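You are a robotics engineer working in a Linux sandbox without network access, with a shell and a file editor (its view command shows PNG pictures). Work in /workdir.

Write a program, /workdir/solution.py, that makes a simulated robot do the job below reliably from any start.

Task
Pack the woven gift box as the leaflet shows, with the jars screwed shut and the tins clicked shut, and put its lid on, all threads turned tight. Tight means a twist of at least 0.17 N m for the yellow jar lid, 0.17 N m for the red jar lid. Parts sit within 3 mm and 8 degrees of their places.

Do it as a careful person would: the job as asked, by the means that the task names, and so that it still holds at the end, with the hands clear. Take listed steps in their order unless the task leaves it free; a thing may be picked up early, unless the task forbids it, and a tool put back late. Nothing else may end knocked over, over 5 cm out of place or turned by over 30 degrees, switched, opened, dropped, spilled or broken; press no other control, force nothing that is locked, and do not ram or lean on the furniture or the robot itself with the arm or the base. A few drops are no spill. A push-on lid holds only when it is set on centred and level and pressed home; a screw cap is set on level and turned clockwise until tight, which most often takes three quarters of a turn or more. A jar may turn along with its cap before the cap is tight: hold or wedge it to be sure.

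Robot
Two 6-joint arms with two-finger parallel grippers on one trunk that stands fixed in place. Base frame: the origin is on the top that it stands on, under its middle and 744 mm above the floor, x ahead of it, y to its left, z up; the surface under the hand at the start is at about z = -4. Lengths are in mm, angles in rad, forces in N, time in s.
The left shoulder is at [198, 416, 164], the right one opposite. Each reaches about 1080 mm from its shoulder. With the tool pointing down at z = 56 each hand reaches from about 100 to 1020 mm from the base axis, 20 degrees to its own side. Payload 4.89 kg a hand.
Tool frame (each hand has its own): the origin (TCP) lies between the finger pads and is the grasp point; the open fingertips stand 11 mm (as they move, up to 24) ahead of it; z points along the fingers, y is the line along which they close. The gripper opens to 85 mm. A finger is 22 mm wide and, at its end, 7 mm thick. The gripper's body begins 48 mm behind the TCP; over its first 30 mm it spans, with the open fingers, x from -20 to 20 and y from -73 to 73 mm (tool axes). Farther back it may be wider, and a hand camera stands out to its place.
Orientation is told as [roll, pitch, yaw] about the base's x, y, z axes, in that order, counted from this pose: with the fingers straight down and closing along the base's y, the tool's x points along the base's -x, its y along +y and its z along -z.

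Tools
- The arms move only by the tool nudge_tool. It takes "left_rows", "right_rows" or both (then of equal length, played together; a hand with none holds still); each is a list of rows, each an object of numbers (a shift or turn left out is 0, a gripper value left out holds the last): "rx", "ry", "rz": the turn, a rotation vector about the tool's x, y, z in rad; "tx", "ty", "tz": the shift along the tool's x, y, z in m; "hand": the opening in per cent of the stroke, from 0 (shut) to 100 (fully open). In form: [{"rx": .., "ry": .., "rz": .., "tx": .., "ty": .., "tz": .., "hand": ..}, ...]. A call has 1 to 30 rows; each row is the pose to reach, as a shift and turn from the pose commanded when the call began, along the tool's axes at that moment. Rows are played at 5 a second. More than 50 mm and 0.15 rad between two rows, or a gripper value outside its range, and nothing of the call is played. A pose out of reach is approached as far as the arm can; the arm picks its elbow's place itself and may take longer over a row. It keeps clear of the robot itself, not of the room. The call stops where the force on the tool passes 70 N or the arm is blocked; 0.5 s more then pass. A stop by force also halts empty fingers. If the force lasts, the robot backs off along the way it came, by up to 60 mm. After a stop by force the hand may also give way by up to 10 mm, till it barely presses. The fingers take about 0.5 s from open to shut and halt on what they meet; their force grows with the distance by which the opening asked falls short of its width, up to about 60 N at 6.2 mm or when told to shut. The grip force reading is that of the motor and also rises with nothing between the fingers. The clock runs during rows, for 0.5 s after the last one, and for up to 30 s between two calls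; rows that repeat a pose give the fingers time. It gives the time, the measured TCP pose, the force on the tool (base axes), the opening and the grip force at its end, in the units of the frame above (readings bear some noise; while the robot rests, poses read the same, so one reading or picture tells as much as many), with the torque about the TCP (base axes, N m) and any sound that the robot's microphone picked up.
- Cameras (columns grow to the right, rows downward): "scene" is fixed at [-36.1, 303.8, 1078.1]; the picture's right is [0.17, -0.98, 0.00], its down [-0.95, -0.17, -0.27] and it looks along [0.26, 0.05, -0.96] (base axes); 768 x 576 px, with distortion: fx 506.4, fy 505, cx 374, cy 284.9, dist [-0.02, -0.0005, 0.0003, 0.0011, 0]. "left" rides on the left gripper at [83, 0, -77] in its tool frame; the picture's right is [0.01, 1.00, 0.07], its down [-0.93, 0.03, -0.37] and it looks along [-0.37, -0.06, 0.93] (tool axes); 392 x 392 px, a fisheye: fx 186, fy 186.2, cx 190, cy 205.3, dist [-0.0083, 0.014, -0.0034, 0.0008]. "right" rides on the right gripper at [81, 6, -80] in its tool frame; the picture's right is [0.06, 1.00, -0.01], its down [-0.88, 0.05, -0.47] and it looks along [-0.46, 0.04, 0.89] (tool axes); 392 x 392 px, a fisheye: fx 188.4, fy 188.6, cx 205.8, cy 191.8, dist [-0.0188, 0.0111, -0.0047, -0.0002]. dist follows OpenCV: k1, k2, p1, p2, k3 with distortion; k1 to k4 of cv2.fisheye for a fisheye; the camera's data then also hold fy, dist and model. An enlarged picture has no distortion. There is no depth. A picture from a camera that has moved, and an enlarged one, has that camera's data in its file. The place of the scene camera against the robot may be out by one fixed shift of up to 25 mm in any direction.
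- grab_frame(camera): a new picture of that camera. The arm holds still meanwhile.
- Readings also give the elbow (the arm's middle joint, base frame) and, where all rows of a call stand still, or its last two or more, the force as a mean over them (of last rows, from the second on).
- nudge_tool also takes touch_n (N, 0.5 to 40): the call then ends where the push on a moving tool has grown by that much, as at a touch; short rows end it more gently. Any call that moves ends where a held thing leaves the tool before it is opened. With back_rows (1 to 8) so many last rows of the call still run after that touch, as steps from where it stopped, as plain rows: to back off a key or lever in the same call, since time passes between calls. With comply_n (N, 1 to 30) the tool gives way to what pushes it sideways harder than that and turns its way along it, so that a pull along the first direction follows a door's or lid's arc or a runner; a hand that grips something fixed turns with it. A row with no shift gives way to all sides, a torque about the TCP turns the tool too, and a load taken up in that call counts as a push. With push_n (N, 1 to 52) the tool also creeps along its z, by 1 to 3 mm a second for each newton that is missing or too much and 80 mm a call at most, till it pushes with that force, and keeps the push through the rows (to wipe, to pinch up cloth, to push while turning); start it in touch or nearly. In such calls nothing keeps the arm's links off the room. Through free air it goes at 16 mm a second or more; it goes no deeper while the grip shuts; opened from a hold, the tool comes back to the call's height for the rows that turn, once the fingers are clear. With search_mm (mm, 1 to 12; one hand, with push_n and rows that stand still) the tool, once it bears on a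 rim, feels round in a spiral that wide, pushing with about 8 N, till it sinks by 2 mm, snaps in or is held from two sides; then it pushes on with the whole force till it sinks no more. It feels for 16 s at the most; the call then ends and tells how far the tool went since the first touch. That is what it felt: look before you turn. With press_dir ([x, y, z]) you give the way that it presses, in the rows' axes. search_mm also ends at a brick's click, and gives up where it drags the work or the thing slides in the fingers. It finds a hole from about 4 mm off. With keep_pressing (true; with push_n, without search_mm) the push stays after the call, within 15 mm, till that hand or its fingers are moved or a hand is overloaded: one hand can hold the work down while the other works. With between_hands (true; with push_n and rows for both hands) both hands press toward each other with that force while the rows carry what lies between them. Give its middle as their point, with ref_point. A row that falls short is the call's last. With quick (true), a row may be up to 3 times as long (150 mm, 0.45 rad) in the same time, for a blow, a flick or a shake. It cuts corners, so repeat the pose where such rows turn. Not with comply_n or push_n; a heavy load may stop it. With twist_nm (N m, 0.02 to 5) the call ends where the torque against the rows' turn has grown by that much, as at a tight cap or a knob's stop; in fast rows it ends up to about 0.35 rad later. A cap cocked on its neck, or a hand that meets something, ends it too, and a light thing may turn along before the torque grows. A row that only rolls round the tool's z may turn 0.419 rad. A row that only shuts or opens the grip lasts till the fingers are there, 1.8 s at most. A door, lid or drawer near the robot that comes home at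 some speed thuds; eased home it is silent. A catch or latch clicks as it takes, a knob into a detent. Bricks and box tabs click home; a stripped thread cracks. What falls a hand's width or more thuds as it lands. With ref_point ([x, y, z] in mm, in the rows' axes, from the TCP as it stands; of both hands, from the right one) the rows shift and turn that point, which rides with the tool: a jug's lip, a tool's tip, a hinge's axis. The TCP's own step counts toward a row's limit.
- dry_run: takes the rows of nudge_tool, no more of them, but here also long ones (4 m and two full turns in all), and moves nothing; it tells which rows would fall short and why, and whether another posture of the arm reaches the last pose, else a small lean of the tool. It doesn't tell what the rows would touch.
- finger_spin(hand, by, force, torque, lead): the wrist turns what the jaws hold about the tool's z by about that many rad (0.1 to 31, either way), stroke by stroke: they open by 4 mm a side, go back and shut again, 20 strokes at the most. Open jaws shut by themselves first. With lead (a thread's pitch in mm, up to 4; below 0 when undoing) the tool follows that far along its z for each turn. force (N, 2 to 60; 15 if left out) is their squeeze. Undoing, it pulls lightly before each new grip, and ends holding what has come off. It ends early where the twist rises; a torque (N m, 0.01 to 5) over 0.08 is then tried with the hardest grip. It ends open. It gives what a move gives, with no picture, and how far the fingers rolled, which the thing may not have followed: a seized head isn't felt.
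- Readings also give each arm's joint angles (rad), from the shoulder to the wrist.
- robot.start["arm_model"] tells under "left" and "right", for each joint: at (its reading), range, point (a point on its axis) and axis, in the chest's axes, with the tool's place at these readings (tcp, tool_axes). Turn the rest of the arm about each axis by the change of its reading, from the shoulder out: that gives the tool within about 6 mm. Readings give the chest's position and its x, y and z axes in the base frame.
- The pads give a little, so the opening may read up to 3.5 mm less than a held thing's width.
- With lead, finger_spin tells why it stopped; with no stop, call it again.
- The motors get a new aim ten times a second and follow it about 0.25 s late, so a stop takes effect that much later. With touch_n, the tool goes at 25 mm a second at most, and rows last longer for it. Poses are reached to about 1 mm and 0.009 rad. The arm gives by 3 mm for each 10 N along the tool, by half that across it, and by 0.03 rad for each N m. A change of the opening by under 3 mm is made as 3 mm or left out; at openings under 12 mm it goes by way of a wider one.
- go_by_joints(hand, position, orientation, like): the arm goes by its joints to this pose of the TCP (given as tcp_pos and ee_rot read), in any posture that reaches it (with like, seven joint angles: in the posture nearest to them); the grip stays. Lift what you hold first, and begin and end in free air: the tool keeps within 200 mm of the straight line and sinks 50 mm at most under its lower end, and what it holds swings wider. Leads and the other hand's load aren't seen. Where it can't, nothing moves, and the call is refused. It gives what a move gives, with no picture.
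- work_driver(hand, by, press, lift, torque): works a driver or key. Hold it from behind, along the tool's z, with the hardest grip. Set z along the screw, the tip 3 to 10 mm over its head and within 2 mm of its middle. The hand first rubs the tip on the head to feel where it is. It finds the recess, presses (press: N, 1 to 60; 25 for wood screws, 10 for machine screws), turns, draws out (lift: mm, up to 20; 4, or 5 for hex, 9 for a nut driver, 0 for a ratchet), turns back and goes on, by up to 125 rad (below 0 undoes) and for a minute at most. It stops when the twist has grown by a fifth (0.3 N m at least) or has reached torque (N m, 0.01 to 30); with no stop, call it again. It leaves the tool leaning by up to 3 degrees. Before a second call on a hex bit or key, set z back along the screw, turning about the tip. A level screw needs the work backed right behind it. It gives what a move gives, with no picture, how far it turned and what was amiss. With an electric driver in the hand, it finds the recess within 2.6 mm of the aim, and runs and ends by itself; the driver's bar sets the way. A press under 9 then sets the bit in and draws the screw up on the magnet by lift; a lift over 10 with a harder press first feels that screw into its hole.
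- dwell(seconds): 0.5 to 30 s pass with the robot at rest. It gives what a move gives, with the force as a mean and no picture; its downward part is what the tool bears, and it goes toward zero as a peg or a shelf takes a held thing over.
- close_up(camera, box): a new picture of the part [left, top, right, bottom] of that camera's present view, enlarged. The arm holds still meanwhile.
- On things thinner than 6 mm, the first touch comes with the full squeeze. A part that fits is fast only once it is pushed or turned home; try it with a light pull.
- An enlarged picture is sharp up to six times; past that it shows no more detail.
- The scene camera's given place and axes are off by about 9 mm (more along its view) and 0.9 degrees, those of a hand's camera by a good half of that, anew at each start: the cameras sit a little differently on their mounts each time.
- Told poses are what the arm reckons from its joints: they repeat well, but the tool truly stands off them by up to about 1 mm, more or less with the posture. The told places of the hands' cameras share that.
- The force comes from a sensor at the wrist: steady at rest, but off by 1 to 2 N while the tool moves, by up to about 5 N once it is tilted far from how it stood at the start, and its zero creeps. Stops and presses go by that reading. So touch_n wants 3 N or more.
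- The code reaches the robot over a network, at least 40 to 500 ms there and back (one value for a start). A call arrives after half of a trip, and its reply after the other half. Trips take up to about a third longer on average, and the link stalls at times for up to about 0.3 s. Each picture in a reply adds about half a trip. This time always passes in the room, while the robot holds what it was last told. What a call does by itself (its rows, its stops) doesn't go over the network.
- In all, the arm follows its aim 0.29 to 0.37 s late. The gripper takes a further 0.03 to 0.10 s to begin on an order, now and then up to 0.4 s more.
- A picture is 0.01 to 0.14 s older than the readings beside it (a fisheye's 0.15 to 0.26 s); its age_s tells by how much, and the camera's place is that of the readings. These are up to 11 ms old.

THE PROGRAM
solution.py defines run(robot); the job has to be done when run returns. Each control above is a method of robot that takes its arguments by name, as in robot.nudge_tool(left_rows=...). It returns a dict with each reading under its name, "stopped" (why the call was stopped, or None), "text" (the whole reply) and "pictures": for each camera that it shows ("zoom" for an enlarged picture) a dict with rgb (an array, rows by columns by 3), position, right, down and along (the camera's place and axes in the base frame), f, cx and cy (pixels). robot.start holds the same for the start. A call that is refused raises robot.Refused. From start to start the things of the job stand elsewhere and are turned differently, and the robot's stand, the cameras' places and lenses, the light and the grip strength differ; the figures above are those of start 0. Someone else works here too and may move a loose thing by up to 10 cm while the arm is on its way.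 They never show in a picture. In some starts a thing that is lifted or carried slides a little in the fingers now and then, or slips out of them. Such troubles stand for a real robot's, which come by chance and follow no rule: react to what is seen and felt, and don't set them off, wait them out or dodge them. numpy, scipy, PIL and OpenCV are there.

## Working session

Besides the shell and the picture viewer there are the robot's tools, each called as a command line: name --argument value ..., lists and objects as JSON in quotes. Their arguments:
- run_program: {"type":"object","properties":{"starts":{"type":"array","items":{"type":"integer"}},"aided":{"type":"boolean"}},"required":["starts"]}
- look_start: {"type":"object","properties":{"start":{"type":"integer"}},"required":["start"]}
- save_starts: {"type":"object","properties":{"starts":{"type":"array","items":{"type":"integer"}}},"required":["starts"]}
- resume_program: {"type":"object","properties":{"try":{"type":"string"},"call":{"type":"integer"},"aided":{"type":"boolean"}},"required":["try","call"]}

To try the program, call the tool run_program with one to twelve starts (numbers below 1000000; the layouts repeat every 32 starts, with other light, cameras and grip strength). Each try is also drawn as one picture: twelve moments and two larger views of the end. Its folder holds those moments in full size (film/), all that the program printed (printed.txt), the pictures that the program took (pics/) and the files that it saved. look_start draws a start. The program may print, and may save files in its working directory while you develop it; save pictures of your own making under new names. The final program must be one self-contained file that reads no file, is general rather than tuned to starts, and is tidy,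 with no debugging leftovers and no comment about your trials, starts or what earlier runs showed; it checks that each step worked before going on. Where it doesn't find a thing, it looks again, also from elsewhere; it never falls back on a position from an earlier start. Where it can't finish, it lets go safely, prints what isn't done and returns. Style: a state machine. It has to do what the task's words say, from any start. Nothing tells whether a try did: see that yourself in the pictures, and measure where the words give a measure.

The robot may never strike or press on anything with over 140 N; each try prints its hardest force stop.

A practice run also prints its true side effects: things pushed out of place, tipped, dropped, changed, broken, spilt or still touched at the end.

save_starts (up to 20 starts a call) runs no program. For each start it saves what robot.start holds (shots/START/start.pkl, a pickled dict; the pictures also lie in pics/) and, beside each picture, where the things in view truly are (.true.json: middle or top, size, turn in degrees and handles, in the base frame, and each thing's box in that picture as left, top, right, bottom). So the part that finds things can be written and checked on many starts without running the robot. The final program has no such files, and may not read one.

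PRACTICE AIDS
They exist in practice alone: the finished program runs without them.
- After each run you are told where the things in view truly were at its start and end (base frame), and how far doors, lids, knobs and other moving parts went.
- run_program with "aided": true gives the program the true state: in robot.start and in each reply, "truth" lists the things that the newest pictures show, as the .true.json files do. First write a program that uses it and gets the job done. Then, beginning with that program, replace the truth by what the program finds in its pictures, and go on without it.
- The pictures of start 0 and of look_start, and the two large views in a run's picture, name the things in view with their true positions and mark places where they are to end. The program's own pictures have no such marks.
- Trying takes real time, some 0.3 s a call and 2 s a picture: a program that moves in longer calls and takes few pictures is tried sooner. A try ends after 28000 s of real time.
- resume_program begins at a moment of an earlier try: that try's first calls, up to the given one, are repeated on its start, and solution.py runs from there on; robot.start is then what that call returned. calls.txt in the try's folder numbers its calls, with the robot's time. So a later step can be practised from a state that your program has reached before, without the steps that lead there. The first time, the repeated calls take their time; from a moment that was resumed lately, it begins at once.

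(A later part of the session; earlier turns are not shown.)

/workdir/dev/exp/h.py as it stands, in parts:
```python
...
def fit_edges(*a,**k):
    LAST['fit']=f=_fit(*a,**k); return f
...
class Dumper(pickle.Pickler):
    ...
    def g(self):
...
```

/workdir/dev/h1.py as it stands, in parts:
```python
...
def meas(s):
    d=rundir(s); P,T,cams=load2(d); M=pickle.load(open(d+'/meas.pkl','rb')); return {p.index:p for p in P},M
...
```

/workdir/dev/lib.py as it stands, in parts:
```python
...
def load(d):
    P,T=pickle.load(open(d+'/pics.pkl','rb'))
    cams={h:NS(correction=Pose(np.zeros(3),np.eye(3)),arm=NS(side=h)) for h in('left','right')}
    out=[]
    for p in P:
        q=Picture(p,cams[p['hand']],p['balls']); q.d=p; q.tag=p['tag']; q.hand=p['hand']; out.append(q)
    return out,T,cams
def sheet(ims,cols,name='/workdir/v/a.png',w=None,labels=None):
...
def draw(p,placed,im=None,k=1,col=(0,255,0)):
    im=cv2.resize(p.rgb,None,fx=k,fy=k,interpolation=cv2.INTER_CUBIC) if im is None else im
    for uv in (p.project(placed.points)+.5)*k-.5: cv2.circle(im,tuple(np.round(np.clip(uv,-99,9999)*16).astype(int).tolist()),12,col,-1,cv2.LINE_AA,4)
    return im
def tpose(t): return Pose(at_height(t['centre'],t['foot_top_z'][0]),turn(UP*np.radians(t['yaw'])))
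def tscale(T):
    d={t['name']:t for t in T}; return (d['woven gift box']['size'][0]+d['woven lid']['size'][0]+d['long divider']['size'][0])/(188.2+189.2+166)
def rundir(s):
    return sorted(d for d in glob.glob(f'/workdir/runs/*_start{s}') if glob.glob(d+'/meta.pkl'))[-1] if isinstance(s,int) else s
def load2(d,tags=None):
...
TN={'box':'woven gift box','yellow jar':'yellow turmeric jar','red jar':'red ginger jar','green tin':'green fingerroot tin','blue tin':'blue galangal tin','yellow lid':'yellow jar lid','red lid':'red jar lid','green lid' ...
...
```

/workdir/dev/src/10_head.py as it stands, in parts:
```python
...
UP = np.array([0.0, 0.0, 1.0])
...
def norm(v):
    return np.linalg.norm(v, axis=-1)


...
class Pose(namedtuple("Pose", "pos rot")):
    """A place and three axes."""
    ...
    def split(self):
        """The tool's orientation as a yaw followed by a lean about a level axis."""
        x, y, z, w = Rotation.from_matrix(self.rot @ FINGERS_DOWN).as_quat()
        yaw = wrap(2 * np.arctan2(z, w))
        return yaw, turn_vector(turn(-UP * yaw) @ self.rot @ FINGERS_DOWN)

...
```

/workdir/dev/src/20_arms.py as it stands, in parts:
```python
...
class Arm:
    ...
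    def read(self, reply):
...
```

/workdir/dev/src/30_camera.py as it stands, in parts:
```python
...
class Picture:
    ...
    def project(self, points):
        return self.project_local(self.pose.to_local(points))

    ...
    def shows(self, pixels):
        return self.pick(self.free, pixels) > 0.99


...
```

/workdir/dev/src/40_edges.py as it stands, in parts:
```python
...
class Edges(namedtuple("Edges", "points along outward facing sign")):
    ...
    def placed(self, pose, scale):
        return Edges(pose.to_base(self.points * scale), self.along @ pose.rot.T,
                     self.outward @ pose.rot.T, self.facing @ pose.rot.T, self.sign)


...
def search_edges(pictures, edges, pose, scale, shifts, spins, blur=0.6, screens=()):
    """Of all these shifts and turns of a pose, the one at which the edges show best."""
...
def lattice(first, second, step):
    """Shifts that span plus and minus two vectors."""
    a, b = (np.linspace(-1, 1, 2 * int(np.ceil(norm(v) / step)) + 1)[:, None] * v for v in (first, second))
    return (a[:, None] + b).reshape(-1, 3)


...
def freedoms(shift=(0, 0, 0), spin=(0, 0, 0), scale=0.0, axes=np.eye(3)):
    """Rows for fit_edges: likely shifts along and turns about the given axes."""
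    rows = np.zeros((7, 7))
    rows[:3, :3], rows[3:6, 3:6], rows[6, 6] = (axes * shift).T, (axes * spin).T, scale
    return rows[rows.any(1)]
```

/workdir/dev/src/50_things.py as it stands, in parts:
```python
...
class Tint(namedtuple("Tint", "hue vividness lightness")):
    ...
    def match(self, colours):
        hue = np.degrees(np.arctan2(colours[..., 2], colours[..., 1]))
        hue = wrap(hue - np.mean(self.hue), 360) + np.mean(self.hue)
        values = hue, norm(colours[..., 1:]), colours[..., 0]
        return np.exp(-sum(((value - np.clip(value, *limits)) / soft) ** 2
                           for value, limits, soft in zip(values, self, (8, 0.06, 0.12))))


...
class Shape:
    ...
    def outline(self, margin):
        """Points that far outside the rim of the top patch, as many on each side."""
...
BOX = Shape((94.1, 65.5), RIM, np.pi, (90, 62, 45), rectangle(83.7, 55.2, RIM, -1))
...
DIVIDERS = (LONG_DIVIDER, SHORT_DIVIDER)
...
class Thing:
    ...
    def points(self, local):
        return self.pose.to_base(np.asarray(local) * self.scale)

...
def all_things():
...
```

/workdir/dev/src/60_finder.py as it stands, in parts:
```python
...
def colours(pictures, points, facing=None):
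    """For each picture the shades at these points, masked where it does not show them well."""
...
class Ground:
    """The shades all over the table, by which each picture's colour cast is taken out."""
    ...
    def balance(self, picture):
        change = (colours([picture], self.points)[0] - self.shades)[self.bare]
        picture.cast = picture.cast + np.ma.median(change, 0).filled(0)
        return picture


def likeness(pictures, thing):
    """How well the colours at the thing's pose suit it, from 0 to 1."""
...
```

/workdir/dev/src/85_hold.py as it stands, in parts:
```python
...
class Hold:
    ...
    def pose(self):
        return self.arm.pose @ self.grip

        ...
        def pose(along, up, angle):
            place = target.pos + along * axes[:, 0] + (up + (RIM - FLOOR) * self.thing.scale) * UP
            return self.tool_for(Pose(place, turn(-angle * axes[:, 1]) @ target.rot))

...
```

```bash
cd /workdir
cat > dev/lg.sh <<'E'
#!/bin/bash
# lg.sh START FROM_REGEX NLINES  (latest run of the start)
d=$(ls -d /workdir/runs/*_start$1 | tail -1); grep -m1 -A$3 -E "$2" $d/log.txt | sed -E 's/ \((right|left) hand\)//; s/the torque grew by the amount asked/TQ/; s/in hand true-assumed//; s/ +/ /g' | cut -c1-${W:-140}
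E
chmod +x dev/lg.sh; dev/lg.sh 15 'GRASP purple' 5; echo; dev/lg.sh 5 'CLICK green' 12;  dev/lg.sh 5 'CLICK green lid right # 539' 10; echo; dev/lg.sh 6 'find divider holder' 20; echo; dev/lg.sh 13 'find divider holder' 9; echo; grep -E 'find yellow jar' runs/020_start4/log.txt; echo; dev/lg.sh 11 'CHECK red jar right # 426' 6; dev/lg.sh 8 'GRASP yellow lid left # 329' 5
```

```text
GRASP purple carton right # 514 t 936.2 (1.6, 0.0, 0.0, 12.0, 18.0) False
 m81 purple carton [394.9 343.8 -2.4] d [0.1 0.4 0.0] sup 0.98 0.98 err [-0.1 -0.2 0.4] 
 m82 purple carton [394.8 343.8 -2.7] d [-0.0 -0.1 -0.3] sup 0.94 0.90 err [-0.2 -0.2 0.1] 
 h83 [0.2 0.4 0.4] tilt 0 w 39.1/39.3 0.1
 seen [-0.9 -0.0 1.5] sup 0.98 
CARRY purple carton right # 525 t 959.5

CLICK green lid left # 447 t 906.9
 # 449 touch_n=4.0 row 24: touch [355.6 262.2 91.6] yaw -0.06 lean [0 3] F [0 1 1] T 0.01 w 42.0
 # 450 push_n=15 [356.4 261.5 91.2] yaw -0.06 lean [3 2] F [-1 1 13] T 0.0 w 42.0
 # 451 push_n=26 [356.6 261.8 85.3] yaw -0.06 lean [5 2] F [ 0 0 19] T -0.01 w 42.0
 # 452 push_n=36 [357.3 262.0 83.1] yaw -0.06 lean [3 1] F [-1 0 33] T -0.03 w 42.0
 # 453 push_n=45 [356.7 262.3 82.8] yaw -0.06 lean [9 2] F [ 2 -1 44] T 0.01 w 42.0
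 # 454 push_n=52 [356.8 262.3 82.6] yaw -0.06 lean [-1 4] F [ 2 0 51] T 0.02 w 42.0
 # 455 push_n=52 [355.8 262.6 82.6] yaw -0.06 lean [2 3] F [ 5 0 52] T 0.02 w 42.0
 # 456 push_n=26.0 [354.0 262.6 82.8] yaw -0.06 lean [-3 3] F [ 7 0 27] T 0.02 w 42.0
CLICK: the green lid did not click
CARRY green lid left # 459 t 934.8
 m67 green tin [353.7 263.0 3.1] d [-1.2 0.4 -0.3] sup 0.80 0.76 err [ 0.6 -0.0 0.0] 
 h68 [ 0.5 -0.3 -7.5] tilt 0 w 41.5/41.9 41.0
CLICK green lid right # 539 t 1106.3
 # 541 touch_n=4.0 row 30: touch [348.9 263.5 84.8] yaw 3.08 lean [ 1 -2] F [0 0 2] T 0.0 w 41.5
 # 542 push_n=15 [349.4 263.5 83.4] yaw 3.08 lean [1 0] F [-2 -1 12] T -0.03 w 41.5
 # 543 push_n=26 [349.9 263.8 82.7] yaw 3.08 lean [7 1] F [-2 -3 24] T -0.01 w 42.0
 # 544 push_n=36 [350.0 264.2 82.5] yaw 3.08 lean [8 2] F [-1 -3 35] T 0.0 w 42.0
 # 545 push_n=45 [349.7 264.8 82.3] yaw 3.08 lean [8 1] F [ 1 -2 44] T -0.01 w 42.0
 # 546 push_n=52 [349.6 265.0 82.2] yaw 3.08 lean [3 1] F [ 2 -1 51] T 0.0 w 42.0
 # 547 push_n=52 [349.0 264.3 82.3] yaw 3.08 lean [4 5] F [ 3 4 52] T 0.0 w 42.0
 # 548 push_n=26.0 [347.9 262.4 82.5] yaw 3.08 lean [-7 -4] F [ 3 5 28] T 0.0 w 42.0
CLICK: the green lid did not click
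CARRY green lid right # 551 t 1135.2

 find divider holder [0.64] [477.9 40.8 -2.3] 
CALIBRATE None right # 41 t 98.8
 => scale 1.014 table -0.6 sup 0.96 0.85 (1.015, [-1.0, 50.0]) err [-1.1 -0.5 -0.3] 
READ_LEAFLET None right # 69 t 148.0
 => [('yellow jar', [-1, -1]), ('red jar', [1, -1]), ('green tin', [-1, 1]), ('blue tin', [1, 1]), ('purple carton', [0, -1]), ('white carto
SEARCH long divider right # 72 t 156.3
 find long divider []
 find first short divider [0.26, 0.23, 0.14] [403.0 65.3 -7.4] err [-42.0 21.3 -12.1] 
 find second short divider [0.26, 0.23, 0.14] [403.0 65.3 -7.4] err [-42.0 21.3 -12.1] 
SEARCH: the long divider is not where it was last seen
SEARCH long divider right # 78 t 164.8
 find long divider [0.14, 0.13] [447.1 91.6 6.6] err [-66.9 52.6 1.9] 
 find first short divider []
 find second short divider []
GRASP long divider right # 85 t 180.1 (0.0, 0.0, 0.0, 16.0, 18.0) False
 m0 long divider [447.1 90.4 6.6] d [ 0.0 -1.2 0.0] sup 0.49 0.51 err [-66.9 51.4 1.9] 
 m1 long divider [447.0 90.3 6.5] d [-0.1 -0.1 -0.1] sup 0.49 0.49 err [-67.0 51.3 1.7] 
CARRY long divider right # 92 t 200.1
 m2 box [338.7 30.7 -0.6] d [-0.1 0.1 0.0] sup 0.99 0.98 err [-1.3 -0.3 -0.2] 
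SLOT_IN long divider right # 98 t 210.7
 # 100 touch_n=3 row 17: touch [339.1 29.4 98.5] yaw -1.54 lean [ 3 -50] F [0 1 0] T 0.01 w 2.7

 find divider holder [0.53, 0.21] [419.9 100.1 -5.0] 
CALIBRATE None right # 41 t 97.1
 => scale 1.031 table -2.0 sup 0.96 0.78 (1.031, [-2.0, 49.0]) err [0.2 0.5 0.8] 
READ_LEAFLET None right # 70 t 151.0
 => [('yellow jar', [-1, -1]), ('red jar', [1, -1]), ('green tin', [-1, 1]), ('blue tin', [1, 1]), ('purple carton', [0, -1]), ('white carto
SEARCH long divider right # 73 t 159.5
 find long divider [0.25, 0.24] [455.6 105.6 1.1] err [-0.4 0.6 -1.2] 
 find first short divider [0.17, 0.16, 0.14] [424.2 -31.8 -7.1] err [ 3.2 -132.8 -9.5] 
 find second short divider [0.17, 0.16, 0.14] [424.2 -31.8 -7.1] err [ 3.2 -132.8 -9.5] 
GRASP long divider right # 80 t 171.2 (3.1, 0.0, 0.0, 16.0, 18.0) False

   find yellow jar []
   find yellow jar []
   find yellow jar []
   find yellow jar []
   find yellow jar []
   find yellow jar []
   find yellow jar []
   find yellow jar [0.12] [163.4 233.8  -8.7] err [ 1.4 -1.2 -1.7] 

CHECK red jar right # 426 t 757.6
 m67 box [339.6 48.3 -2.7] d [-0.8 -0.5 0.4] sup 0.63 0.22 err [-0.4 0.3 0.9] 
CHECK: the box is not where it was last seen
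SEARCH red jar right # 432 t 762.3
 find box [0.21] [340.3 48.4 -3.5] err [0.3 0.4 0.1] 
CHECK red jar right # 442 t 774.5
 m68 box [340.6 48.4 -2.8] d [ 0.3 -0.0 0.7] sup 0.99 0.98 err [0.6 0.4 0.8] 
GRASP yellow lid left # 329 t 639.5 (1.3, 0.0, 0.0, 10.0, 18.0) False
 m45 yellow lid [332.7 284.2 -5.7] d [ 0.3 -0.4 0.0] sup 0.98 0.98 err [-0.3 0.2 0.3] 
 m46 yellow lid [332.7 284.1 -5.7] d [-0.0 -0.1 0.0] sup 0.98 0.97 err [-0.3 0.1 0.3] 
 h47 [0.2 1.0 0.3] tilt 0 w 38.1/38.2 66.1
GRASP: the yellow lid does not sit right in the fingers
PUT_ASIDE yellow lid left # 338 t 656.4
```

```bash
cd /workdir && cat > /tmp/t.py <<'E'
exec(open('dev/lib.py').read())
ims=[];lab=[]
for s in (6,13):
    P,T,c=load2(s,('search',)); ims+=[p.rgb for p in P[:3]]; lab+=[s]*3
for s,k in ((11,67),(8,47)):
    P,T,c=load2(s); M=pickle.load(open(rundir(s)+'/meas.pkl','rb')); m=M[k]
    for i in m['pics']: p=P[i]; ims.append(draw(p,globals()[m['shape']].edges.placed(Pose(*m['prior']),m['scale']))); lab.append(f'{s}:{k}')
P,T,c=load2(4,('search',)); 
n=0
for p in P[3:9]:
    uv=p.project(np.array([[162,235,30.]]))[0]
    if n<3 and 40<uv.min() and uv.max()<350: n+=1; x,y=uv.astype(int); ims.append(cv2.resize(p.rgb[y-40:y+40,x-40:x+40],(392,392),interpolation=cv2.INTER_CUBIC)); lab.append(4)
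sheet(ims,4,w=300,labels=lab)
E
python3 /tmp/t.py
```

```text
(no output)
```

View /workdir/v/a.png

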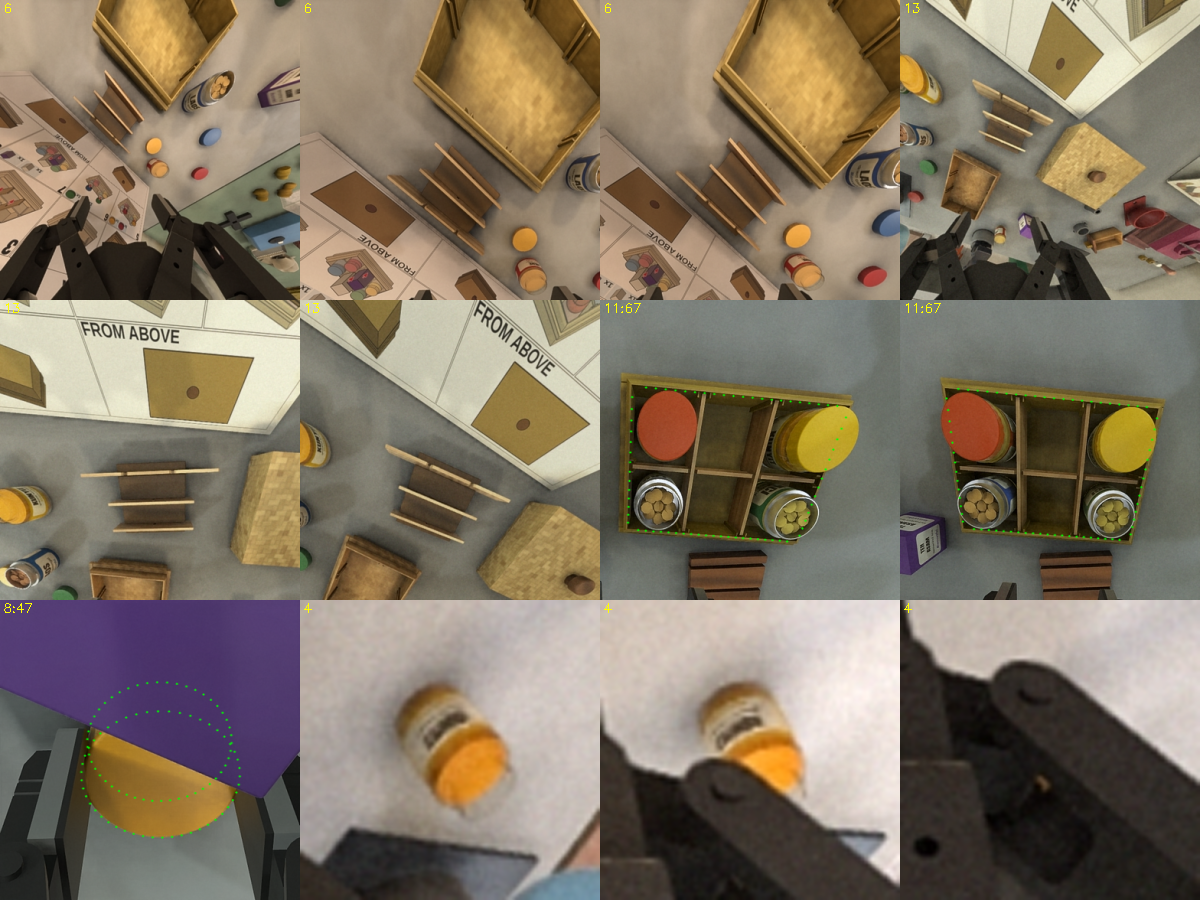

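```bash
cd /workdir && cat >> dev/lib.py <<'E'
def first_truth(d):
    M,_=pickle.load(open(rundir(d)+'/meta.pkl','rb')); N={}
    for m in M[:45]:
        sh=[t for t in m['truth'] if t['name']=='short divider']
        for t in m['truth']: N.setdefault(t['name'],t)
        if len(sh)==2: N.setdefault('first short divider',sh[0]); N.setdefault('second short divider',sh[1])
    return N,tscale(list(N.values()))
def hsl(c):
    c=np.median(c,0) if c.ndim>1 else c; return '%4.0f %.2f %5.2f'%(np.degrees(np.arctan2(c[2],c[1])),norm(c[1:]),c[0])
def meas(s):
    d=rundir(s); P,T,cams=load2(d); M=pickle.load(open(d+'/meas.pkl','rb')); return {p.index:p for p in P},M
E
cat > /tmp/t.py <<'E'
exec(open('dev/lib.py').read())
R={}
for s in (1,3,21,28,4,5,6,7,8,9,10,11,12,13,14,15):
    P,T,c=load2(s,('survey','search')); N,sc=first_truth(s); S=[p for p in P if p.tag=='survey']; g=Ground(S,-4)
    Z=[g.balance(p) for p in P if p.tag=='search'][:3]; o=[]
    for k,t in all_things().items():
        if k in('leaflet','divider holder','second short divider'): continue
        t.pose=tpose(N[TN.get(k,k)]); t.scale=sc; sh=t.shape
        pics=Z if sh in DIVIDERS else sorted((p for p in S if p.shows(p.project(t.pose.pos[None]+30*UP))[0]),key=lambda p:norm(p.pose.pos-t.pose.pos))[:6]
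        if sh in DIVIDERS: t.pose=fit_edges(pics,sh.edges,t.pose,sc,freedoms((1,1,1),(0,0,.02))).pose
        C=colours(pics,t.points(sh.outline(-sh.margin))).compressed().reshape(-1,3)
        lk=likeness(pics,t); R.setdefault(k,[]).append(np.r_[np.array(hsl(C).split(),float),lk,s])
        if lk<.45: print(s,k,hsl(C),'top %.2f'%t.tint.match(C).mean(),'like %.2f'%lk)
for k,v in R.items(): v=np.array(v); print(k,v[:,:3].min(0),v[:,:3].max(0),tuple(all_things()[k].tint))
P,M=meas(11); m=M[67]
for i in m['pics']:
    p=P[i]; f=fit_edges([p],BOX.edges,search_edges([p],BOX.edges,Pose(*m['prior']),m['scale'],lattice(np.array([5,0,0]),np.array([0,5,0]),.5),[0*UP]),m['scale'],freedoms((2,2,0),(0,0,.02))); print(f.pose.pos,f.support,p.d['age_s'],p.d['tcp'][0])
E
python3 /tmp/t.py; sed -n '426,433p' runs/020_start11/calls.txt
```

```text
3 yellow jar   67 0.70 -0.10 top 0.97 like 0.36
3 red jar   68 0.36  0.02 top 0.68 like 0.34
4 yellow jar   74 1.15 -0.56 top 0.16 like 0.16
4 red jar   74 0.50 -0.22 top 0.32 like 0.32
4 white carton   81 0.03  0.15 top 0.45 like 0.45
6 long divider   63 0.20 -0.04 top 0.27 like 0.27
6 first short divider   63 0.20  0.15 top 0.30 like 0.30
7 first short divider   66 0.22  0.15 top 0.45 like 0.45
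9 first short divider   62 0.22  0.25 top 0.41 like 0.41
12 red jar   69 0.35 -0.19 top 0.37 like 0.37
13 long divider   66 0.22  0.32 top 0.37 like 0.36
13 first short divider   66 0.18  0.36 top 0.14 like 0.14
14 red jar   69 0.33  0.05 top 0.65 like 0.44
15 green tin   67 0.32 -0.49 top 0.38 like 0.37
woven lid [58.    0.33 -0.09] [80.    0.53  0.23] ((55, 82), (0.28, 0.8), (-0.9, 0.45))
box [55.    0.37 -0.73] [73.    0.63 -0.31] ((55, 82), (0.28, 0.8), (-0.9, 0.45))
yellow jar [61.    0.62 -0.56] [78.    1.15 -0.06] ((60, 78), (0.64, 1.5), (-0.35, 0.15))
red jar [63.    0.33 -0.22] [76.   0.5  0.1] ((60, 78), (0.36, 0.58), (-0.08, 0.3))
green tin [65.    0.27 -0.49] [80.    0.45  0.03] ((60, 80), (0.27, 0.55), (-0.4, 0.15))
blue tin [49.    0.21 -0.48] [69.    0.44  0.  ] ((45, 68), (0.27, 0.55), (-0.5, 0.1))
yellow lid [67.    0.53 -0.14] [89.    0.99  0.25] ((68, 88), (0.58, 1.8), (-0.3, 0.4))
red lid [16.    0.53 -0.71] [47.    1.01 -0.04] ((8, 47), (0.48, 1.2), (-0.6, 0.1))
green lid [148.     0.23  -0.55] [172.     0.38  -0.1 ] ((142, 175), (0.24, 0.7), (-0.65, 0.1))
blue lid [-124.      0.36   -0.42] [-109.      0.54    0.01] ((-130, -106), (0.34, 0.9), (-0.55, 0.2))
purple carton [-56.     0.28  -0.32] [-40.     0.47   0.01] ((-66, -34), (0.26, 0.6), (-0.45, 0.15))
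white carton [-140.      0.01    0.15] [103.     0.09   0.56] ((-180, 180), (0.0, 0.13), (0.25, 1.5))
long divider [60.    0.2  -0.05] [77.    0.35  0.32] ((58, 85), (0.28, 0.7), (-0.15, 0.5))
first short divider [59.    0.18  0.1 ] [78.    0.34  0.38] ((58, 85), (0.28, 0.7), (-0.15, 0.5))
[339.52  48.26  -3.09] 0.7887323943661971 0.205 [390.4 -20.9 176. ]
[340.65  48.35  -3.09] 0.7887323943661971 0.215 [398.1  54.8 175.5]
426 757.6 s nudge_tool
427 760.0 s nudge_tool
428 760.1 s close_up
429 760.2 s close_up
430 762.3 s nudge_tool
431 762.4 s close_up
432 762.4 s close_up
433 764.9 s nudge_tool
```

```bash
cd /workdir && wc -l dev/src/*.py && ls runs | tail -5
```

```text
  125 dev/src/10_head.py
  461 dev/src/20_arms.py
  197 dev/src/30_camera.py
  148 dev/src/40_edges.py
  198 dev/src/50_things.py
  112 dev/src/60_finder.py
  251 dev/src/70_bench.py
  107 dev/src/80_grasps.py
  209 dev/src/85_hold.py
  289 dev/src/90_packer.py
 2097 total
020_start5
020_start6
020_start7
020_start8
020_start9
```

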